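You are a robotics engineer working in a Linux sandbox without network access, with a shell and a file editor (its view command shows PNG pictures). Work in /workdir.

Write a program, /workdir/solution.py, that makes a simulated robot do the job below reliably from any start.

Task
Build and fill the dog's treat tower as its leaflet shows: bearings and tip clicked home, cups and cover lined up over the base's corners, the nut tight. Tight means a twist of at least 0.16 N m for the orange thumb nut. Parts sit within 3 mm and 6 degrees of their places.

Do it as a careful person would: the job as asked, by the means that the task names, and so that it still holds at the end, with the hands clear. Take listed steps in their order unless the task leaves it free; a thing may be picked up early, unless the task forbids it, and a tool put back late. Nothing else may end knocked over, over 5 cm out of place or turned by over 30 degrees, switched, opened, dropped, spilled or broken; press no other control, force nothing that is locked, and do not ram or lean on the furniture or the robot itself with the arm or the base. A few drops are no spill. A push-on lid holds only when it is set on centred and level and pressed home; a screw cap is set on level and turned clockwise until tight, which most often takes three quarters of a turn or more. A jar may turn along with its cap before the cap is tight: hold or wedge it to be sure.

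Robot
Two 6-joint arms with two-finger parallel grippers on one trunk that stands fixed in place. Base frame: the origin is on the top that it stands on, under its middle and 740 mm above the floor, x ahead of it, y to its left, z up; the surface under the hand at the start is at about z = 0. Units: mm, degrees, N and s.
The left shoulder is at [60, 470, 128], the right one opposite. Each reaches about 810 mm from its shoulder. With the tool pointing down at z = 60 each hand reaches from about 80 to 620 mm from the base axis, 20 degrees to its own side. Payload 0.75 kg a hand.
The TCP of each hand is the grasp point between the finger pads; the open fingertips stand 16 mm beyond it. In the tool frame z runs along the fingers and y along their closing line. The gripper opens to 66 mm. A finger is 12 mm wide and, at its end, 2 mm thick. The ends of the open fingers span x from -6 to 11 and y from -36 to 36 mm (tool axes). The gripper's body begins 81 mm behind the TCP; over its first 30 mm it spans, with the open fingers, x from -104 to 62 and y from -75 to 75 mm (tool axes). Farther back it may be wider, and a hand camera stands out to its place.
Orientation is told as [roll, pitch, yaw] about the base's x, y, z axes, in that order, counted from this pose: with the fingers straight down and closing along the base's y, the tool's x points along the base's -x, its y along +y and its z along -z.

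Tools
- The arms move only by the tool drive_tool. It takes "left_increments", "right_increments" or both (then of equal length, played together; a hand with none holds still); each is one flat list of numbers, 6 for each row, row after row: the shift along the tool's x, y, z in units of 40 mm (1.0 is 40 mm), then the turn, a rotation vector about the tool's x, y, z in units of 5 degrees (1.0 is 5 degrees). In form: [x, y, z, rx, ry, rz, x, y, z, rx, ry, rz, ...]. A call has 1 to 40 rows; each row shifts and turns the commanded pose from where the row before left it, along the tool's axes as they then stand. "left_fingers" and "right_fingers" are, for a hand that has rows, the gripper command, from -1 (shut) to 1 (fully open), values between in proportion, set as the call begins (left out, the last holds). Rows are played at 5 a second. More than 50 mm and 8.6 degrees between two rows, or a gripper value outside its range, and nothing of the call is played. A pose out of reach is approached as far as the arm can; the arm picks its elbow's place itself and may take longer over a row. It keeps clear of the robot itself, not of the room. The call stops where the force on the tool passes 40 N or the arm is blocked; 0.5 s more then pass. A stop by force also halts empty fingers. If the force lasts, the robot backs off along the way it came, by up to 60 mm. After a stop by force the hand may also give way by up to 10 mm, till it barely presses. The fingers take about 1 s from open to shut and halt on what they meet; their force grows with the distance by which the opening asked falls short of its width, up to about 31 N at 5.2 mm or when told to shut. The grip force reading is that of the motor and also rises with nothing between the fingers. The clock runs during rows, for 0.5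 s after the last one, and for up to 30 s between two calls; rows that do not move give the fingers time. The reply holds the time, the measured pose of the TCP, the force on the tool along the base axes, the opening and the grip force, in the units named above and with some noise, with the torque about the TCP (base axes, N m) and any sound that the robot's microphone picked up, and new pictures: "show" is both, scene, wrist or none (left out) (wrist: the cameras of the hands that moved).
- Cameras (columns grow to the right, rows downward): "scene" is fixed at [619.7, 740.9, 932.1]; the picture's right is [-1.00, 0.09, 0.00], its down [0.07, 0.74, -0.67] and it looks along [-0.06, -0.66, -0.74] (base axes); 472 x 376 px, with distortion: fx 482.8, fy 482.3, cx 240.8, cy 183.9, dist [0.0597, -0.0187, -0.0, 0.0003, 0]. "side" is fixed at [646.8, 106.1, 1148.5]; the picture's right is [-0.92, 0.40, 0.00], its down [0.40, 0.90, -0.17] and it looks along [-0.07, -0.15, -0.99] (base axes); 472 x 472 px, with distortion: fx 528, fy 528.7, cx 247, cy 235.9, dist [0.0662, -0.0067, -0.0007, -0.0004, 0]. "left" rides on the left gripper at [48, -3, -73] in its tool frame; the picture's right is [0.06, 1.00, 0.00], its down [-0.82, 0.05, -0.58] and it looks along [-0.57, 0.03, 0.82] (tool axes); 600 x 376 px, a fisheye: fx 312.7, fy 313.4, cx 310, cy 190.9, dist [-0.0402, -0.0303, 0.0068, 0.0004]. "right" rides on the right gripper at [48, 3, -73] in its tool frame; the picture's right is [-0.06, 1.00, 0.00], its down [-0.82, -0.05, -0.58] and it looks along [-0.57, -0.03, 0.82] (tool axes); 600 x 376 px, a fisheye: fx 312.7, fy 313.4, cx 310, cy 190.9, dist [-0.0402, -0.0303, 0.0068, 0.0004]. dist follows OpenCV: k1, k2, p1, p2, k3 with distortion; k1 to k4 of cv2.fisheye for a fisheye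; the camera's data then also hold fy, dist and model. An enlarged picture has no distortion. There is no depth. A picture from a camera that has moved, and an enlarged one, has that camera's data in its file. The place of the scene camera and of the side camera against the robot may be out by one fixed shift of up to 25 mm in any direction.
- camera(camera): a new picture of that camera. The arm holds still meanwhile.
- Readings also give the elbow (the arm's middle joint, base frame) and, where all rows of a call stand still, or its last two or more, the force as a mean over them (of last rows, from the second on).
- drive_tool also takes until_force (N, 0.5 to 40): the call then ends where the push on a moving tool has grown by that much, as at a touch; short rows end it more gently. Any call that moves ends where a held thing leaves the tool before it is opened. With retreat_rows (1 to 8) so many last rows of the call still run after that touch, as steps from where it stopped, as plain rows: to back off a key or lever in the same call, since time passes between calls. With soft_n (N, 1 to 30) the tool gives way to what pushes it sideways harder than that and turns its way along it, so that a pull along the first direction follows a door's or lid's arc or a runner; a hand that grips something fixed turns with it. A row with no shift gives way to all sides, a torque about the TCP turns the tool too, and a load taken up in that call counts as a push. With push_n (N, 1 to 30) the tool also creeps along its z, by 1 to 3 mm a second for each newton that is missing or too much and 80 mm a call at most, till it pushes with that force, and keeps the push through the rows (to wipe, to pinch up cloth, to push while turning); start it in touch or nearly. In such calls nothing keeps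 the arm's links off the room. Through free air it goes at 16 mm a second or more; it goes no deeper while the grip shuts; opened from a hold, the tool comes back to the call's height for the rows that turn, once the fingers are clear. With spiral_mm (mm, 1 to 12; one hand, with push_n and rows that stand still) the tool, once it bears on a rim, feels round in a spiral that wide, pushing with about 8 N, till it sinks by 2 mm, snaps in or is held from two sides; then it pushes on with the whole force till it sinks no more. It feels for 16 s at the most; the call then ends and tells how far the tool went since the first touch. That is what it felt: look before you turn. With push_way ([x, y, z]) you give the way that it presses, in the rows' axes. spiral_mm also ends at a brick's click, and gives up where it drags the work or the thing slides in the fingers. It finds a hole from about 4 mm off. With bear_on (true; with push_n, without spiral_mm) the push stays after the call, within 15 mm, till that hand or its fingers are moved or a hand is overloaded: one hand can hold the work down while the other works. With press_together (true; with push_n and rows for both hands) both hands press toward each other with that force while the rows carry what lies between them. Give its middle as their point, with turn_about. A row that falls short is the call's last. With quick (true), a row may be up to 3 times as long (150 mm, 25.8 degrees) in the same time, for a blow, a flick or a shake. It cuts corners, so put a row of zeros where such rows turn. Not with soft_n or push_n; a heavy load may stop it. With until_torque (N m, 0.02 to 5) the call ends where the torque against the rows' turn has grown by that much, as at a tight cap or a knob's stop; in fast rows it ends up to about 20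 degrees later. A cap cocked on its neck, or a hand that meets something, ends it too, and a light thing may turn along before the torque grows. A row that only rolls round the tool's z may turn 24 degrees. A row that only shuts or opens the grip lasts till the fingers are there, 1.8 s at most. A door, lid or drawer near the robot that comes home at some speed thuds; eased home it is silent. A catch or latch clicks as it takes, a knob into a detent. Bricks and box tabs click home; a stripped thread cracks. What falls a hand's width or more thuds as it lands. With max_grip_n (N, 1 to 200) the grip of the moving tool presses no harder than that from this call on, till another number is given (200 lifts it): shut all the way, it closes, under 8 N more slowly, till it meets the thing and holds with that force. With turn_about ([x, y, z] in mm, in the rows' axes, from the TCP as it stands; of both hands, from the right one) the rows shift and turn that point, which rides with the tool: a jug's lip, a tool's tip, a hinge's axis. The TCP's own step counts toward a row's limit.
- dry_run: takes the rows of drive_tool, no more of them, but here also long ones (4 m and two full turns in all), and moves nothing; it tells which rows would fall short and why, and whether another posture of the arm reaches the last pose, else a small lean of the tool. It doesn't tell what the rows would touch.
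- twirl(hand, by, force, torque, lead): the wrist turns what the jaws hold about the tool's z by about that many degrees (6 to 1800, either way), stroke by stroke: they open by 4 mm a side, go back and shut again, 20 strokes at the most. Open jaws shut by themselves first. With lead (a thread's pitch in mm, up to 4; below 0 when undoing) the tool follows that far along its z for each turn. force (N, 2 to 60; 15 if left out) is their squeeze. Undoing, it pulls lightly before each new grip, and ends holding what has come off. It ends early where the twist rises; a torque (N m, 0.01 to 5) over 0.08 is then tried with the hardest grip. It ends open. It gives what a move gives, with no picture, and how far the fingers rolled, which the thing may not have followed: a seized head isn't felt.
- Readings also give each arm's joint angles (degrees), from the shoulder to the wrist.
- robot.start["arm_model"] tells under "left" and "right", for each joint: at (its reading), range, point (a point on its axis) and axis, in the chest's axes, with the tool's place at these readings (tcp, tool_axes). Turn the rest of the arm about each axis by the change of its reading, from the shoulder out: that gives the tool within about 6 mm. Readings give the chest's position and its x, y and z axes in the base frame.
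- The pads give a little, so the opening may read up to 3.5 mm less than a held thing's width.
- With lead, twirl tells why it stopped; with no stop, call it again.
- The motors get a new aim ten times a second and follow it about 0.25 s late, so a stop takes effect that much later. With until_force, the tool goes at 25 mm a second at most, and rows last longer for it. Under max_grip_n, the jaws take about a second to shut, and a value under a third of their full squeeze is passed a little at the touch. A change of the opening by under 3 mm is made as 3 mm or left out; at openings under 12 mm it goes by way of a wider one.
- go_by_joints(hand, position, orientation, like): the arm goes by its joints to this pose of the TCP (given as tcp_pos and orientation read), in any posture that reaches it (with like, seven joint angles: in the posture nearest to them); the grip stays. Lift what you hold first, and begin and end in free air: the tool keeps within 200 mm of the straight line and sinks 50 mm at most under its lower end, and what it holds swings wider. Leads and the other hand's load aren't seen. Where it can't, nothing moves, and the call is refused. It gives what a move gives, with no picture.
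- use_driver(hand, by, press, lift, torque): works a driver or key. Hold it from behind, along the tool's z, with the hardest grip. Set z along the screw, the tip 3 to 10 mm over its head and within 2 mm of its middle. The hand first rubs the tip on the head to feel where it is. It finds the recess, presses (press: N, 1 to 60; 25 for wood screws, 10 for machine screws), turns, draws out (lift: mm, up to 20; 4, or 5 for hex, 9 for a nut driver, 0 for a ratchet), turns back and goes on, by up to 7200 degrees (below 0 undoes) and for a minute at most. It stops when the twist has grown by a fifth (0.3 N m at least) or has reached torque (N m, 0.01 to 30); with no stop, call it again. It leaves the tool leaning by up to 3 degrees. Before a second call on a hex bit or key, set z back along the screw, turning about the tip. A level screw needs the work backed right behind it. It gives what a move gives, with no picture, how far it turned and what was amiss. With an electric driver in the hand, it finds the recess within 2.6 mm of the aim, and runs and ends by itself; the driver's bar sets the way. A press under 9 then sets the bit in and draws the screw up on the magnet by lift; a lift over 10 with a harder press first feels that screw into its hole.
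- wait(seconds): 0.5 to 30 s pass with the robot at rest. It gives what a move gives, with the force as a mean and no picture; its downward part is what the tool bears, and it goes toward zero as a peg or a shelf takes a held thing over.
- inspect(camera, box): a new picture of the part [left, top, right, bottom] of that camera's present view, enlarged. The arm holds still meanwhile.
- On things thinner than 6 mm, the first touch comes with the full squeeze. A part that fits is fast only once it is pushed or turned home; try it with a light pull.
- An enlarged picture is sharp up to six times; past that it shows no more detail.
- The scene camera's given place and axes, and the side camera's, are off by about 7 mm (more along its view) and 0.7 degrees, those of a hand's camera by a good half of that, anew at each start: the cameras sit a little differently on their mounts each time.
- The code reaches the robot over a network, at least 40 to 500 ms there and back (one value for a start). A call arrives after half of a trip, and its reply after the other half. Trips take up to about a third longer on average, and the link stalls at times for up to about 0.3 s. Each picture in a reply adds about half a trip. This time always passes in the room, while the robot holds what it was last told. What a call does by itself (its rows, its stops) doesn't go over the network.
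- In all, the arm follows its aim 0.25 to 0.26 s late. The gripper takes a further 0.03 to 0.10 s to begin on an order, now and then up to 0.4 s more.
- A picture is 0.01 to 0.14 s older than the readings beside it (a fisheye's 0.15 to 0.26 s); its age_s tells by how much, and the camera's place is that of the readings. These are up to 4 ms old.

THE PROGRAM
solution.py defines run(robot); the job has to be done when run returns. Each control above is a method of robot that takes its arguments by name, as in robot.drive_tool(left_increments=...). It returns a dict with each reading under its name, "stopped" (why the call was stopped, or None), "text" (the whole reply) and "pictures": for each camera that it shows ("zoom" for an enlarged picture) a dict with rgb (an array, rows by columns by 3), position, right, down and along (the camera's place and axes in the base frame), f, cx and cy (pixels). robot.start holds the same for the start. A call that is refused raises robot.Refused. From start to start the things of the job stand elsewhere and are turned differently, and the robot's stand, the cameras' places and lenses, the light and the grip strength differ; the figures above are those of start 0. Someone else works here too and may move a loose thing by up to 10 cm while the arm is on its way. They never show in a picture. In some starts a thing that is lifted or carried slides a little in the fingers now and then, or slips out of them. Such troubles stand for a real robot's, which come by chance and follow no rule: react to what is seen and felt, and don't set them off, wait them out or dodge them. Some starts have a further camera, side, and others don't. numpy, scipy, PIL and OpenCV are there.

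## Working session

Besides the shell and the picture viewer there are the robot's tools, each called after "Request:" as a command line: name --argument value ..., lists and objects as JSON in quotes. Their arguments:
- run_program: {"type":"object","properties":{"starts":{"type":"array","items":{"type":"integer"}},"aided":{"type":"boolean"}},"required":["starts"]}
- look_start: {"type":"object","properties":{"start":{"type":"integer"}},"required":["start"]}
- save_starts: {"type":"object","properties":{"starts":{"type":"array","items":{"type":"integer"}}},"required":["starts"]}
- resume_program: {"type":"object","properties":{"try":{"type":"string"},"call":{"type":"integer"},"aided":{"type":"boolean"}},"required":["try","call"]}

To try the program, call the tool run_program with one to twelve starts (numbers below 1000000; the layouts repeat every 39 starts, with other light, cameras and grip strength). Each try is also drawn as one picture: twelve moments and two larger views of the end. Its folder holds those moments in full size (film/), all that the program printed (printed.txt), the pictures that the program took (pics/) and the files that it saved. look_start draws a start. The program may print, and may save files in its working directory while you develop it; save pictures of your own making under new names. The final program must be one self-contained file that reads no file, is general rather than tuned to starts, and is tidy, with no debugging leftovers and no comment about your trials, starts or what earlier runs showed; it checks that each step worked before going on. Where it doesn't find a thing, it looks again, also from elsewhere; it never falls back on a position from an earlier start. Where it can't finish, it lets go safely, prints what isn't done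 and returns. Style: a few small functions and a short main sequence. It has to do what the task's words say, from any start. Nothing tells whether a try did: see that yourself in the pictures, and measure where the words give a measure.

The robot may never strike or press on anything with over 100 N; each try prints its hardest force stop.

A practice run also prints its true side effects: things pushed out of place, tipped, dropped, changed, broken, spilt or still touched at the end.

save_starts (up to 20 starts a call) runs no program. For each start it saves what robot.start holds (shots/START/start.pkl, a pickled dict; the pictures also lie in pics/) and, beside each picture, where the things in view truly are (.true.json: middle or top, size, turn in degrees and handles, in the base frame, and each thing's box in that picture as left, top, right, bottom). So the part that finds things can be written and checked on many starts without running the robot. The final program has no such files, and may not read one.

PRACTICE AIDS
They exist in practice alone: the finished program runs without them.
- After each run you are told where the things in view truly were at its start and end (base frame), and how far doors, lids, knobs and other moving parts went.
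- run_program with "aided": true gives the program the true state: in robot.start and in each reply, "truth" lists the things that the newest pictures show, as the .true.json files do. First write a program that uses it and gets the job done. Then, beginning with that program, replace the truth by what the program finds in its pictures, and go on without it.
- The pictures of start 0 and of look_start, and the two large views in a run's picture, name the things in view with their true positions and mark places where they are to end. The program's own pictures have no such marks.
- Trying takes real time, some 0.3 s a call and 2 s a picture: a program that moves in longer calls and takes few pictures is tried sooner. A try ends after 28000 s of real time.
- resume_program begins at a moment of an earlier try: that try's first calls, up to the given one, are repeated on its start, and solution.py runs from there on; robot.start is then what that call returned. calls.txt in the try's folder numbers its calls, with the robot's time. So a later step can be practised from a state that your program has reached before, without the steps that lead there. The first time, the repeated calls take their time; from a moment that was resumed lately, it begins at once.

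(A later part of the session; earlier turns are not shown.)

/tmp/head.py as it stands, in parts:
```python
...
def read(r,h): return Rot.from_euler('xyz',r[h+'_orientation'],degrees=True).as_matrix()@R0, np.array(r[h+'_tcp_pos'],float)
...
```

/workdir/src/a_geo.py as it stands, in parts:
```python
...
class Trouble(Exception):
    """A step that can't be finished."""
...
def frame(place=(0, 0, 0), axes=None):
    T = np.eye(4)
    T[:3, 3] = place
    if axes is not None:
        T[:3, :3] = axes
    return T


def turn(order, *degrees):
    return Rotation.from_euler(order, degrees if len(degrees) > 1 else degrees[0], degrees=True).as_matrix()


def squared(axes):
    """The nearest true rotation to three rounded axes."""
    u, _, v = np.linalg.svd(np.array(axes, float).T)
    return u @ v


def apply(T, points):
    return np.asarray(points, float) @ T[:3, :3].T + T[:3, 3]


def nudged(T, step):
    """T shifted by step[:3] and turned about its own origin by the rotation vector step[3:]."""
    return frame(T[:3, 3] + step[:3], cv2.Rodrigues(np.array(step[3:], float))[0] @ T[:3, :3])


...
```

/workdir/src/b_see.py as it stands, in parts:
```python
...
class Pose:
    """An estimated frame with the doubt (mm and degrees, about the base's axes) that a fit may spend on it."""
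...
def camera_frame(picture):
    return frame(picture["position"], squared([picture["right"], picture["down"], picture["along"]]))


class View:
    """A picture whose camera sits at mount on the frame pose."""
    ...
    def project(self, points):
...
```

```bash
cd /workdir
cat > src/d_arm.py <<'E'


# ---------------------------------------------------------------- arms

FINGERS_DOWN = np.diag([-1.0, 1.0, -1.0])
SIX = [0, 1, 3, 4, 5, 6]
TIP = 16.0                  # from the TCP to the fingers' ends


def hand_axes(heading, lean):
    """The tool pointing down, then leant so that the fingers point toward heading. The jaws close level."""
    return turn("ZY", heading, -lean) @ FINGERS_DOWN


class Arm:
    """One arm, moved in the frame of the map, with its joints' friction and errors allowed for."""

    def __init__(self, robot, name):
        self.robot, self.name = robot, name
        model = robot.start["arm_model"][name]
        chest = np.array(robot.start["chest position"])
        self.zero, self.range = np.radians(model["at"])[SIX], np.radians(model["range"])[SIX]
        self.points, self.axes = np.array(model["point"])[SIX] + chest, np.array(model["axis"])[SIX]
        self.rest = frame(np.array(model["tcp"]) + chest, squared(model["tool_axes"]))
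        self.errors = np.zeros(15)      # the stand's pose (6), the joints' zeros (6), their sag (3)
        self.local = np.eye(4)          # what the newest look adds to that
        self.sightings = []
        self.note(robot.start)
        self.mount = inv(self.chain(self.q)[0]) @ camera_frame(robot.start["pictures"][name])
        self.way = np.zeros(6)
        self.aim = self.q + self.lead(self.q, self.way)

    def chain(self, q):
        """The tool's frame at joint angles q, its Jacobian and the joints' places."""
        T, axes, points = np.eye(4), [], []
        for axis, point, angle in zip(self.axes, self.points, q - self.zero):
            axes.append(T[:3, :3] @ axis)
            points.append(T[:3, :3] @ point + T[:3, 3])
            R = cv2.Rodrigues(axis / norm(axis) * angle)[0]
            T = T @ frame(point - R @ point, R)
        T, axes, points = T @ self.rest, np.array(axes), np.array(points)
        return T, np.vstack([np.cross(axes, T[:3, 3] - points).T, axes.T]), points

    def modelled(self, q, errors):
        levers = self.chain(q)[1][2, [1, 2, 4]] / 500
        bent = q + errors[6:12]
        bent[[1, 2, 4]] += errors[12:] * levers
        return nudged(np.eye(4), errors[:6]) @ self.chain(bent)[0]

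    def pose_at(self, q):
        return self.local @ self.modelled(q, self.errors)

    def solve(self, T, q, forward=None):
        """Joint angles near q that bring the tool to T, or None."""
        for _ in range(40):
            step = np.linalg.solve(self.chain(q)[1], gap((forward or self.pose_at)(q), T))
            q = q + step * min(1, 0.25 / max(np.abs(step).max(), 1e-9))
            if np.abs(step).max() < 2e-5:
                return q if ((q > self.range[:, 0]) & (q < self.range[:, 1])).all() else None
        return None

    def note(self, reply):
        """Takes in a reply's readings. The tool's pose is told more finely than the joints."""
        name = self.name
        told = frame(reply[name + "_tcp_pos"], turn("xyz", *reply[name + "_orientation"]) @ FINGERS_DOWN)
        q = np.radians(reply[name + "_joint angles"])[SIX]
        T, jacobian, _ = self.chain(q)
        weight = np.r_[np.full(3, 1 / 0.08), np.full(3, 1 / np.radians(0.04))]
        rows = np.vstack([jacobian * weight[:, None], np.eye(6) / np.radians(0.05)])
        self.q = q + np.linalg.lstsq(rows, np.r_[gap(T, told) * weight, np.zeros(6)], rcond=None)[0]
        self.width, self.force = reply[name + "_width"], np.array(reply[name + "_force"])
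        self.reply = reply

    @property
    def T(self):
        return self.pose_at(self.q)

    def lead(self, q, way):
        """How far each joint's aim has to be ahead of it to carry it against friction (way: -1 to 1)."""
        points = self.chain(q)[2]
        reach = norm((points[4] - points[1])[:2])
        rising = np.array([0.11, -0.0006 * reach, -0.15, 0.21, 0.04, 0.05])
        falling = np.array([-0.11, -0.0041 * reach, -0.88, -0.12, -0.28, -0.05])
        return np.radians((rising + falling) / 2 + way * (rising - falling) / 2)

    def play(self, aims, still=1, **options):
        """Sends joint aims as rows of drive_tool."""
        rows, T = [], self.chain(self.aim)[0]
        for aim in aims:
            step = gap(T, self.chain(aim)[0])
            parts = int(max(norm(step[:3]) / 48, np.degrees(norm(step[3:])) / 8.3)) + 1
            for _ in range(parts):
                rows.append(np.r_[step[:3] @ T[:3, :3] / 40, np.degrees(step[3:] @ T[:3, :3]) / 5] / parts)
                T = nudged(T, step / parts)
        rows += [np.zeros(6)] * still
        self.aim = aims[-1] if len(aims) else self.aim
        for first in range(0, len(rows), 40):
            increments = {self.name + "_increments": np.ravel(rows[first:first + 40]).tolist()}
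            self.note(self.robot.drive_tool(**increments, **options))
            if self.reply["stopped"]:
                self.way = np.zeros(6)
                self.aim = self.q + self.lead(self.q, self.way)
                return False
        return True

    def track(self, goals, pace):
        """Joint angles along straight lines through the goals, pace mm to a row."""
        q, T, path = self.q, self.T, []
        for goal in goals:
            step = gap(T, goal)
            parts = int(max(norm(step[:3]), 250 * norm(step[3:])) / pace) + 1
            for _ in range(parts):
                T = nudged(T, step / parts)
                q = self.solve(T, q)
                if q is None:
                    raise Trouble(f"the {self.name} hand can't reach {np.round(T[:3, 3])}")
                path.append(q)
        return path

    def move(self, *goals, pace=25, free=True, **options):
        """Moves through the goals. In free air, what is left over tells where the aim really is."""
        path, aims, last, begin = self.track(goals, pace), [], self.q, self.q
        for q in path:
            way = np.where(np.abs(q - last) > np.radians(0.015), np.sign(q - last), self.way)
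            if (way != self.way)[:3].any():
                aims.append(last + self.lead(last, 0.85 * way + 0.15 * self.way))
            aims.append(q + self.lead(q, way))
            self.way, last = way, q
        done = self.play(aims, **options)
        if done and free:
            self.aim = self.aim + 0.5 * (self.q - last) * (np.abs(last - begin) > np.radians(1))
        return done

    def settle(self, goal, within=0.7, tries=6):
        """Small moves until the tool is at the goal. Returns how far off it stays."""
        target = self.track([goal], 1e3)[-1]
        for _ in range(tries):
            if self.off(goal) < within:
                break
            miss = target - self.q
            way = np.where(np.abs(miss) > np.radians(0.02), np.sign(miss), self.way)
            aim = np.where(way == self.way, self.aim + miss, target + self.lead(target, 0.9 * way))
            self.way = way
            self.play([aim])
        return self.off(goal)

    def off(self, goal):
        """How far the fingertips are from where the goal has them, in mm."""
        return norm(apply(self.T, (0, 0, TIP)) - apply(goal, (0, 0, TIP)))

    def fingers(self, width, force=200, still=3):
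        options = {self.name + "_fingers": float(np.clip(width / 33 - 1, -1, 1)), "max_grip_n": force}
        self.play([], still, **options)
        return self.width
E
cat > dev/build.py <<'E'
import sys,glob
# build.py main.py  -> solution.py = src/[a-y]_*.py + main
s=''.join(open(f).read() for f in sorted(glob.glob('/workdir/src/[a-y]_*.py')))+''.join(open(f).read() for f in sys.argv[1:])
open('/workdir/solution.py','w').write(s); compile(s,'s','exec')
E
cat > dev/x1.py <<'E'
import pickle
np.set_printoptions(precision=2,suppress=True,linewidth=170)
def zoom(robot,name,view,X,rad):
    X=np.array(X,float); R=view.T[:3,:3]; uv=view.project(X+rad*np.array([R[:,0],-R[:,0],R[:,1],-R[:,1]]))
    b=np.r_[np.maximum(uv.min(0),0),np.minimum(uv.max(0),view.size)].astype(int).tolist()
    return robot.inspect(camera=name,box=b)['pictures']['zoom']
def run(robot):
    L,R=Arm(robot,'left'),Arm(robot,'right'); log=[]
    R.errors[6:]=np.radians([-0.29,-0.96,0.23,1.74,-1.62,-0.26,.1,1.3,.29]); L.errors[6:]=np.radians([0.04,0.36,-0.09,-0.76,1.,1.96,.13,-1.19,-.34])
    def go(A,p,az,lean,**k):
        G=frame(p,hand_axes(az,lean)); A.move(G,**k); e=gap(G,A.T); n=A.reply['time_s']; o=A.settle(G); print(A.name,p,'first',e[:3],np.degrees(e[3:]),'settled',round(o,2),round(A.reply['time_s']-n,1)); return G
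    go(R,(450,-250,260),20,25); go(L,(450,300,240),-20,25)
    go(R,(500,-60,200),45,35); go(R,(500,-60,170),45,35)
    go(L,(440,10,200),-45,35)
    for w in (66,22):
        R.fingers(w,still=5)
        for p,az,lean in (((450,0,200),-45,35),((445,5,175),-45,55)):
            go(L,p,az,lean); pic=robot.camera(camera='left')['pictures']['left']; v=View(pic,Pose(L.T),L.mount)
            log.append(('L',L.T,R.T,R.width,pic,zoom(robot,'left',v,apply(R.T,(0,0,0)),50)))
        for cam in ('scene','side'):
            pic=robot.start['pictures'][cam]; v=View(pic,Pose(camera_frame(pic))); log.append((cam,None,R.T,R.width,pic,zoom(robot,cam,v,apply(R.T,(0,0,-30)),100)))
    go(L,(430,250,200),-30,25); R.fingers(0,still=5)
    pic=robot.start['pictures']['scene']; v=View(pic,Pose(camera_frame(pic)))
    go(R,(470,-45,160),45,30); go(R,(470,-45,120),45,30)
    d=np.array([.707,.707,0])
    for s in (24,18,14,10,6,2):
        G=frame(np.array([505,-10,120])-d*s-d*8,hand_axes(45,30)); G=nudged(G,np.r_[d*0,0,0,0]); R.move(G,pace=3,free=False); print(s,gap(G,R.T)[:3],R.force); log.append(('push',None,R.T,0,pic,zoom(robot,'scene',v,(505,-10,60),90)))
    go(R,(470,-45,120),45,30); log.append(('push',None,R.T,0,pic,zoom(robot,'scene',v,(505,-10,60),90)))
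    rng=np.random.default_rng(1)
    go(R,(480,-45,170),45,30)
    for k in range(12): go(R,np.array([480,-45,170])+np.round(rng.normal(size=3)*(3 if k%2 else 10)),45,30,pace=5)
    pickle.dump(log,open('log.pkl','wb'))
E
python3 dev/build.py dev/x1.py
```

```text
(no output)
```

Request:
run_program --starts '[4]'

```text
start 4: the program ran to its end; ended at 172 s after 150 calls; force stops 0; side effects: none; picture: runs/008_start4/film.png
truly, at the start (base frame, mm): cup tier middle [601.0, -170.0, 19.0], turned 90.0 degrees; liver treat middle [625.0, 195.0, 17.0], turned 90.0 degrees; liver treat middle [570.0, 255.0, 17.0], turned 140.0 degrees; liver treat middle [515.0, 315.0, 17.0], turned -170.0 degrees; cup tier middle [455.0, -315.0, 19.0], turned 90.0 degrees; spinach treat middle [570.0, 195.0, 17.0], turned 115.0 degrees; spinach treat middle [515.0, 255.0, 17.0], turned 165.0 degrees; spinach treat middle [625.0, 315.0, 17.0], turned -145.0 degrees; cup tier middle [601.0, -315.0, 19.0], turned 90.0 degrees; oat treat middle [515.0, 195.0, 17.0], turned 140.0 degrees; oat treat middle [625.0, 255.0, 17.0], turned -170.0 degrees; oat treat middle [570.0, 315.0, 17.0], turned -120.0 degrees; treat tower cover middle [455.0, -170.0, 17.0], turned 90.0 degrees; skate bearing middle [430.0, 180.0, 19.0], turned 90.0 degrees; skate bearing middle [430.0, 240.0, 19.0], turned 90.0 degrees; skate bearing middle [430.0, 300.0, 19.0], turned 90.0 degrees
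truly, at the end (base frame, mm): cup tier middle [601.0, -170.0, 19.0], turned 90.0 degrees; liver treat middle [625.0, 195.0, 17.0], turned 90.0 degrees; liver treat middle [570.0, 255.0, 17.0], turned 140.0 degrees; liver treat middle [515.0, 315.0, 17.0], turned -170.0 degrees; cup tier middle [455.0, -315.0, 19.0], turned 90.0 degrees; spinach treat middle [570.0, 195.0, 17.0], turned 115.0 degrees; spinach treat middle [515.0, 255.0, 17.0], turned 165.0 degrees; spinach treat middle [625.0, 315.0, 17.0], turned -145.0 degrees; cup tier middle [601.0, -315.0, 19.0], turned 90.0 degrees; oat treat middle [515.0, 195.0, 17.0], turned 140.0 degrees; oat treat middle [625.0, 255.0, 17.0], turned -170.0 degrees; oat treat middle [570.0, 315.0, 17.0], turned -120.0 degrees; treat tower cover middle [455.0, -170.0, 17.0], turned 90.0 degrees; skate bearing middle [430.0, 180.0, 19.0], turned 90.0 degrees; skate bearing middle [430.0, 240.0, 19.0], turned 90.0 degrees; skate bearing middle [430.0, 300.0, 19.0], turned 90.0 degrees
right (450, -250, 260) first [ 0.01  0.75 -2.14] [ 0.03  0.42 -0.14] settled 0.67 6.3
left (450, 300, 240) first [-1.09 -0.88 -1.49] [-0.08  0.49 -0.08] settled 0.26 4.2
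right (500, -60, 200) first [ 0.38 -1.68 -3.61] [-0.23  0.24 -0.19] settled 1.7 6.3
right (500, -60, 170) first [-0.69  0.66 -1.76] [-0.21  0.28 -0.01] settled 1.62 6.3
left (440, 10, 200) first [-1.52 -0.19 -1.04] [-0.12  0.58  0.1 ] settled 0.61 1.1
left (450, 0, 200) first [-0.28  0.21 -0.39] [ 0.08 -0.09 -0.17] settled 0.52 0.0
left (445, 5, 175) first [ 1.91  0.06 -1.27] [0.36 0.1  0.06] settled 0.2 1.0
left (450, 0, 200) first [ 0.99  1.46 -2.02] [ 0.31  0.18 -0.15] settled 1.96 6.2
left (445, 5, 175) first [ 1.59  1.65 -0.08] [-0.39 -0.01  0.49] settled 0.29 3.2
left (430, 250, 200) first [-0.46  0.67  0.07] [-0.44 -0.01 -0.13] settled 1.14 6.3
right (470, -45, 160) first [-0.98  0.84 -2.12] [-0.35 -0.04  0.34] settled 0.53 1.0
right (470, -45, 120) first [ 0.01 -0.28  0.02] [0.   0.05 0.02] settled 0.27 0.0
24 [ 0.02 -0.77 -0.97] [-4.6 -4.9 -0.6]
18 [-0.75 -0.24 -1.6 ] [-2.5 -1.6  0.2]
14 [-0.82 -0.94 -1.85] [-3.4 -4.4 -0.1]
10 [-0.3  -0.34 -1.26] [-3.5 -4.9 -1. ]
6 [ 0.02  0.03 -0.81] [-4.7 -4.1 -1.3]
2 [-0.19 -0.34 -0.94] [-4.6 -4.6 -0.5]
right (470, -45, 120) first [ 1.48 -0.79  0.24] [-0.08 -0.32 -0.08] settled 0.77 6.2
right (480, -45, 170) first [-0.13 -0.85 -0.84] [0.04 0.27 0.1 ] settled 0.58 2.1
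right [483. -37. 173.] first [ 0.92 -1.04 -0.45] [ 0.22  0.   -0.2 ] settled 0.41 1.1
right [476. -42. 171.] first [ 0.84 -0.64  0.63] [-0.13 -0.25 -0.17] settled 0.26 5.3
right [475. -39. 174.] first [ 1.13 -1.85 -1.11] [-0.21  0.14 -0.05] settled 1.17 6.3
right [481. -45. 172.] first [-0.06 -0.12 -2.32] [-0.01  0.35 -0.25] settled 0.57 3.1
right [473. -47. 165.] first [ 1.33 -0.76  1.27] [ 0.14 -0.28 -0.06] settled 0.57 5.2
right [482. -45. 169.] first [ 0.02  0.07 -1.04] [-0.18  0.3   0.01] settled 0.46 4.2
right [472. -48. 170.] first [ 1.43 -0.77  0.81] [ 0.01  0.06 -0.06] settled 1.25 6.5
right [479. -41. 173.] first [-0.1   0.06 -0.77] [ 0.05 -0.04 -0.01] settled 0.09 1.0
right [453. -64. 168.] first [ 0.99 -1.38  1.32] [ 0.23 -0.02 -0.23] settled 0.49 4.2
right [479. -44. 171.] first [-0.14 -1.11 -1.3 ] [-0.29  0.11  0.08] settled 0.3 6.3
right [501. -56. 166.] first [ 0.43 -0.17 -0.87] [-0.14  0.16 -0.06] settled 0.48 1.2
right [486. -43. 172.] first [ 1.02 -0.91  0.49] [-0.29 -0.02 -0.1 ] settled 1.94 6.2
```

```bash
cd /workdir && ls -la . src dev runs && wc -l src/*.py
```

```text
.:
total 60
drwxr-xr-x  8 agent agent  4096 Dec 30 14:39 .
drwxr-xr-x 22 root  root   4096 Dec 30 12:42 ..
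drwxr-xr-x  2 agent agent  4096 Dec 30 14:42 dev
drwxr-xr-x  2 agent agent  4096 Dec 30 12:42 pics
drwxr-xr-x  9 agent agent  4096 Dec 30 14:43 runs
drwxr-xr-x 41 agent agent  4096 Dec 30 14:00 shots
-rw-r--r--  1 agent agent 23001 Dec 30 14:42 solution.py
drwxr-xr-x  2 agent agent  4096 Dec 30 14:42 src
drwxr-xr-x  3 agent agent  4096 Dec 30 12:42 start0

dev:
total 48
drwxr-xr-x 2 agent agent 4096 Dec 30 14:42 .
drwxr-xr-x 8 agent agent 4096 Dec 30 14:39 ..
-rw-r--r-- 1 agent agent  266 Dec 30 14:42 build.py
-rw-r--r-- 1 agent agent 2295 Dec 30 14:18 cam.py
-rw-r--r-- 1 agent agent 2849 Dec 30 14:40 dims.py
-rw-r--r-- 1 agent agent 3069 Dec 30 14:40 dims2.py
-rw-r--r-- 1 agent agent 1478 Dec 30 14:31 kin.py
-rw-r--r-- 1 agent agent 1234 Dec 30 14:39 lib.py
-rw-r--r-- 1 agent agent  613 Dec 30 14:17 m.py
-rw-r--r-- 1 agent agent 1301 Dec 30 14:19 mot.py
-rw-r--r-- 1 agent agent  906 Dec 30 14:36 plot.py
-rw-r--r-- 1 agent agent 2310 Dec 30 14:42 x1.py

runs:
total 36
drwxr-xr-x 9 agent agent 4096 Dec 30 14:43 .
drwxr-xr-x 8 agent agent 4096 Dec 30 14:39 ..
drwxr-xr-x 4 agent agent 4096 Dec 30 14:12 003_start4
drwxr-xr-x 4 agent agent 4096 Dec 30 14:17 004_start5
drwxr-xr-x 4 agent agent 4096 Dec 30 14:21 005_start4
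drwxr-xr-x 4 agent agent 4096 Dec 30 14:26 006_start4
drwxr-xr-x 4 agent agent 4096 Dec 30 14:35 007_start4
drwxr-xr-x 4 agent agent 4096 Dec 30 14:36 007_start7
drwxr-xr-x 4 agent agent 4096 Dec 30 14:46 008_start4

src:
total 32
drwxr-xr-x 2 agent agent  4096 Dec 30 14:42 .
drwxr-xr-x 8 agent agent  4096 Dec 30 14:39 ..
-rw-r--r-- 1 agent agent  1506 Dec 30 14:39 a_geo.py
-rw-r--r-- 1 agent agent 11847 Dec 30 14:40 b_see.py
-rw-r--r-- 1 agent agent  7338 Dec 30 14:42 d_arm.py
   63 src/a_geo.py
  236 src/b_see.py
  154 src/d_arm.py
  453 total
```

```bash
cd /workdir && cat src/a_geo.py src/b_see.py
```

```text
import cv2
import numpy as np
from scipy.spatial.transform import Rotation

UP = np.array([0.0, 0.0, 1.0])


class Trouble(Exception):
    """A step that can't be finished."""


# ---------------------------------------------------------------- frames

def frame(place=(0, 0, 0), axes=None):
    T = np.eye(4)
    T[:3, 3] = place
    if axes is not None:
        T[:3, :3] = axes
    return T


def turn(order, *degrees):
    return Rotation.from_euler(order, degrees if len(degrees) > 1 else degrees[0], degrees=True).as_matrix()


def squared(axes):
    """The nearest true rotation to three rounded axes."""
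    u, _, v = np.linalg.svd(np.array(axes, float).T)
    return u @ v


def apply(T, points):
    return np.asarray(points, float) @ T[:3, :3].T + T[:3, 3]


def nudged(T, step):
    """T shifted by step[:3] and turned about its own origin by the rotation vector step[3:]."""
    return frame(T[:3, 3] + step[:3], cv2.Rodrigues(np.array(step[3:], float))[0] @ T[:3, :3])


def lifted(T, height):
    return frame(T[:3, 3] + height * UP, T[:3, :3])


def gap(A, B):
    """The step that nudges A onto B."""
    return np.r_[B[:3, 3] - A[:3, 3], Rotation.from_matrix(B[:3, :3] @ A[:3, :3].T).as_rotvec()]


def yaw_of(T):
    return np.degrees(np.arctan2(T[1, 0] - T[0, 1], T[0, 0] + T[1, 1]))


def tilt_of(T):
    return np.degrees(np.arccos(min(1.0, T[2, 2])))


def wrapped(angle, period=360):
    return (angle + period / 2) % period - period / 2


inv = np.linalg.inv
norm = np.linalg.norm


# ---------------------------------------------------------------- pictures

class Pose:
    """An estimated frame with the doubt (mm and degrees, about the base's axes) that a fit may spend on it."""

    def __init__(self, T, doubt=(0, 0, 0, 0, 0, 0)):
        self.T = T
        self.doubt = doubt


def camera_frame(picture):
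    return frame(picture["position"], squared([picture["right"], picture["down"], picture["along"]]))


class View:
    """A picture whose camera sits at mount on the frame pose."""

    def __init__(self, picture, pose, mount=np.eye(4)):
        self.pose, self.mount = pose, mount
        self.focal = np.array([picture["f"], picture.get("fy", picture["f"])])
        self.centre = np.array([picture["cx"], picture["cy"]])
        self.model, self.dist = picture.get("model"), picture.get("dist")
        self.rgb = cv2.GaussianBlur(picture["rgb"].astype(np.float32), (0, 0), 0.8)
        self.size = np.array(self.rgb.shape[1::-1])
        self.maps = {}

    @property
    def T(self):
        return self.pose.T @ self.mount

    def project(self, points):
        d = apply(inv(self.T), points)
        if self.model == "fisheye":
            r = np.maximum(norm(d[..., :2], axis=-1, keepdims=True), 1e-9)
            angle = np.minimum(np.arctan2(r, d[..., 2:]), 1.35)
            flat = d[..., :2] / r * angle * np.polyval([*self.dist[::-1], 1], angle ** 2)
        else:
            flat = d[..., :2] / np.maximum(d[..., 2:], 1.0)
            if self.model:
                flat = flat * np.polyval([self.dist[1], self.dist[0], 1], np.minimum((flat ** 2).sum(-1), 1))[..., None]
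        return flat * self.focal + self.centre

    def scale(self, point):
        """Pixels to the millimetre at a point."""
        return self.focal[0] / norm(point - self.T[:3, 3])

    def holds(self, pixels, margin=2):
        return ((pixels >= margin) & (pixels < self.size - 1 - margin)).all(-1)

    def likeness(self, colour):
        """How much each pixel looks like a colour, 0 to 1."""
        if colour not in self.maps:
            self.maps[colour] = likeness(self.rgb, colour)
        return self.maps[colour]


# hue and its leeway (degrees), then the saturation and the brightness as (none, full, full, none)
COLOURS = {
    "teal": (170, 28, (0.10, 0.22, 1, 2), (0, 0.05, 1, 2)),
    "yellow": (48, 12, (0.52, 0.68, 1, 2), (0.05, 0.15, 1, 2)),
    "pink": (343, 16, (0.12, 0.28, 0.8, 0.95), (0.05, 0.15, 1, 2)),
    "blue": (220, 22, (0.20, 0.36, 1, 2), (0.03, 0.1, 1, 2)),
    "red": (357, 11, (0.40, 0.55, 1, 2), (0.05, 0.15, 1, 2)),
    "orange": (22, 11, (0.25, 0.45, 1, 2), (0.15, 0.3, 1, 2)),
    "liver": (17, 13, (0.25, 0.40, 0.85, 1), (0, 0.04, 0.65, 0.85)),
    "spinach": (82, 22, (0.25, 0.42, 1, 2), (0, 0.05, 1, 2)),
    "oat": (46, 18, (0.08, 0.18, 0.5, 0.65), (0.1, 0.25, 1, 2)),
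    "finger": (0, 400, (-1, 0, 0.45, 0.6), (-1, 0, 0.25, 0.4)),
    "steel": (0, 400, (-1, 0, 1, 2), (-1, 0, 1, 2)),
}


def likeness(rgb, colour):
    hue, leeway, saturation, brightness = COLOURS[colour]
    h, s, v = cv2.split(cv2.cvtColor(rgb / np.float32(255), cv2.COLOR_RGB2HSV))
    alike = np.clip(2.5 - 2 * np.abs(wrapped(h - hue)) / leeway, 0, 1)
    return (alike * np.interp(s, saturation, (0, 1, 1, 0)) * np.interp(v, brightness, (0, 1, 1, 0))).astype(np.float32)


def sample(image, pixels):
    pixels = pixels.astype(np.float32)
    return cv2.remap(image, pixels[..., 0], pixels[..., 1], cv2.INTER_LINEAR, borderMode=cv2.BORDER_REPLICATE)


# ---------------------------------------------------------------- shapes

def ring(radius, z, centre=(0, 0)):
    angles = np.linspace(0, 2 * np.pi, 48, endpoint=False)
    return np.c_[centre[0] + radius * np.cos(angles), centre[1] + radius * np.sin(angles), np.full(48, z)]


def drum(radius, low, high, bevel=0.0, centre=(0, 0)):
    levels = ((radius - bevel, low), (radius, low + bevel), (radius, high - bevel), (radius - bevel, high))
    return np.vstack([ring(r, z, centre) for r, z in levels])


def block(xs, ys, zs):
    return np.array([(x, y, z) for x in xs for y in ys for z in zs], float)


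def thrice(*point_sets):
    return [points @ turn("z", angle).T for points in point_sets for angle in (0, 120, 240)]


class Shape:
    """Convex solids of one colour, and creases: rings with +1 where it is lighter inside, -1 where outside."""

    def __init__(self, colour, solids, creases=(), hidden=None):
        self.colour, self.solids, self.creases, self.hidden = colour, solids, creases, hidden
        points = np.vstack(solids)
        self.middle = np.array([0, 0, (points[:, 2].min() + points[:, 2].max()) / 2])
        self.radius = norm(points - self.middle, axis=1).max()


def silhouette(view, shape, T, size=None, origin=0):
    mask = np.zeros((view.size if size is None else size)[::-1], np.uint8)
    for solid in shape.solids:
        pixels = np.clip(view.project(apply(T, solid)) - origin, -5000, 5000)
        cv2.fillConvexPoly(mask, cv2.convexHull(np.round(pixels * 16).astype(np.int32)), 1, shift=4)
    return mask


def edge_points(view, shape, T):
    """Points of the shape's edges as this view should show them: places, picture normals, kinds (0: outline)."""
    spacing = max(4.0, shape.radius * view.scale(apply(T, shape.middle)) / 25)
    mask = silhouette(view, shape, T)
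    loops = [(solid, 0) for solid in shape.solids] + list(shape.creases)
    places, normals, kinds = [np.zeros((0, 3))], [np.zeros((0, 2))], [np.zeros(0)]
    for points, kind in loops:
        pixels = view.project(apply(T, points))
        order = cv2.convexHull(pixels.astype(np.float32), returnPoints=False).ravel()
        order = np.r_[order, order[0]]
        sides = np.diff(pixels[order], axis=0)
        run = np.r_[0, np.cumsum(norm(sides, axis=1))]
        stations = np.arange(spacing / 2, min(run[-1], 4000), spacing)
        side = sides[np.searchsorted(run, stations) - 1]
        place = np.stack([np.interp(stations, run, points[order, axis]) for axis in range(3)], -1)
        normal = side[:, ::-1] * (1, -1) / norm(side, axis=1, keepdims=True)
        beyond = view.project(apply(T, place)) + 3 * normal
        keep = view.holds(beyond, 6)
        if shape.hidden:
            keep &= ~shape.hidden(place)
        if kind == 0:
            column, row = np.round(beyond[keep]).astype(int).T
            keep[keep] = mask[row, column] == 0
        places.append(place[keep])
        normals.append(normal[keep])
        kinds.append(np.full(keep.sum(), kind))
    return np.vstack(places), np.vstack(normals), np.concatenate(kinds)


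def seek_edges(view, colour, pixels, normals, kinds, reach):
    """For each edge point the offset (pixels) to the likeliest edge within reach, and its strength, 0 to 1."""
    stride = max(1.0, reach / 12)
    offsets = np.arange(-np.ceil(reach / stride) - 3, np.ceil(reach / stride) + 4) * stride
    spots = pixels[:, None] + offsets[:, None] * normals[:, None]
    along = 1.5 * normals[:, None, ::-1] * (1, -1)
    rgb = sum(sample(view.rgb, spots + k * along) for k in (-1, 0, 1)) / 3
    own, finger = sample(view.likeness(colour), spots), sample(view.likeness("finger"), spots)
    change = (rgb[:, 4:-2] - rgb[:, 2:-4]) / (rgb[:, 3:-3].mean(-1, keepdims=True) + 60)
    inner, outer = own[:, :-6], own[:, 6:]
    contrast = 1.0 if colour == "steel" else np.clip(1.5 * (inner - outer) + 0.15 * inner, 0, 1)
    outline = norm(change, axis=-1) * contrast * (1 - 0.9 * finger[:, 6:])
    crease = np.maximum(-kinds[:, None] * change.mean(-1), 0) * np.minimum(inner, outer)
    score = np.where(kinds[:, None] == 0, outline, crease) * view.holds(spots[:, 3:-3])
    offsets, rows = offsets[3:-3], np.arange(len(pixels))
    best = np.argmax(score * np.exp(-(offsets / reach) ** 2), axis=1)
    inside = np.clip(best, 1, len(offsets) - 2)
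    steep = np.where(kinds[:, None] == 0, norm(change, axis=-1), score)
    before, peak, after = (steep[rows, inside + k] for k in (-1, 0, 1))
    fraction = np.clip(0.5 * (after - before) / np.maximum(2 * peak - before - after, 1e-6), -1, 1)
    return offsets[best] + fraction * stride, np.clip(score[rows, best] / 0.06, 0, 1) * (best == inside)


def fit(sights, reaches=(4, 2.5, 1.5, 1, 0.7, 0.7)):
    """Moves all doubtful poses until the shapes' edges lie on the pictures' edges.

    A sight is (view, shape, pose). Returns for each the share of its edge points that found an edge."""
    poses = [p for p in {id(p): p for view, _, pose in sights for p in (view.pose, pose)}.values() if any(p.doubt)]
    starts = [pose.T for pose in poses]
    doubts = np.concatenate([np.r_[pose.doubt[:3], np.radians(pose.doubt[3:])] for pose in poses])

    def place(x):
        for pose, start, step in zip(poses, starts, (x * doubts).reshape(-1, 6)):
            pose.T = nudged(start, step)

    def misses():
        return np.concatenate([((view.project(apply(pose.T, points)) - found) * normals).sum(-1)
                               for (view, _, pose), (points, normals, found) in zip(sights, matches)])

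    x = np.zeros(len(doubts))
    for reach in reaches:
        matches, strengths, leeways, trusts = [], [], [], []
        for view, shape, pose in sights:
            points, normals, kinds = edge_points(view, shape, pose.T)
            scale = view.scale(apply(pose.T, shape.middle))
            pixels, span = view.project(apply(pose.T, points)), max(2.5, reach * scale)
            offsets, strength = seek_edges(view, shape.colour, pixels, normals, kinds, span) if len(points) else (kinds, kinds)
            matches.append((points, normals, pixels + offsets[:, None] * normals))
            strengths.append(strength)
            leeways.append(np.full(len(points), span / 3))
            trusts.append(np.full(len(points), min(1, 40 / max(1, strength.sum())) / (0.5 + 0.15 * scale) ** 2))
        miss, slopes = misses(), np.zeros((sum(map(len, strengths)), len(x)))
        for k in np.flatnonzero(doubts):
            place(x + 1e-3 * np.eye(len(x))[k])
            slopes[:, k] = (misses() - miss) / 1e-3
        leeway, trust, step = np.concatenate(leeways), np.concatenate(trusts) * np.concatenate(strengths), 0 * x
        for _ in range(8):
            weight = trust / (1 + ((miss + slopes @ step) / leeway) ** 2) ** 2
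            step = -np.linalg.solve(slopes.T * weight @ slopes + np.eye(len(x)), slopes.T * weight @ miss + x)
        x += step
        place(x)
    close = np.split(np.abs(misses()) < 1.5 * leeway, np.cumsum([len(s) for s in strengths])[:-1])
    return [float((good * strength).sum() / max(len(strength), 8)) for good, strength in zip(close, strengths)]


def match(view, shape, T, reach):
    """Slides the shape's silhouette over its colour by up to reach mm. Returns the score and the shifted frame."""
    middle = apply(T, shape.middle)
    scale = view.scale(middle)
    corners = view.project(apply(T, np.vstack(shape.solids)))
    rim, slide = int(min(4 * scale, 20)) + 2, int(reach * scale) + 1
    low, high = corners.min(0).astype(int) - rim, corners.max(0).astype(int) + rim
    if (high - low > 3 * view.size).any():
        return 0.0, T
    inside = silhouette(view, shape, T, high - low, low)
    around = cv2.dilate(inside, cv2.getStructuringElement(cv2.MORPH_ELLIPSE, (2 * rim - 1,) * 2)) - inside
    pattern = (inside / max(1, inside.sum()) - around / max(1, around.sum())).astype(np.float32)
    window = cv2.warpAffine(view.likeness(shape.colour), np.c_[np.eye(2), slide - low], tuple(map(int, high - low + 2 * slide)))
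    _, score, _, best = cv2.minMaxLoc(cv2.matchTemplate(window, pattern, cv2.TM_CCORR))
    sight = middle - view.T[:3, 3]
    across = np.linalg.svd(sight[None])[2][1:]
    slopes = view.project(middle + across) - view.project(middle)
    return score, frame(T[:3, 3] + np.linalg.solve(slopes.T, np.array(best) - slide) @ across, T[:3, :3])
```

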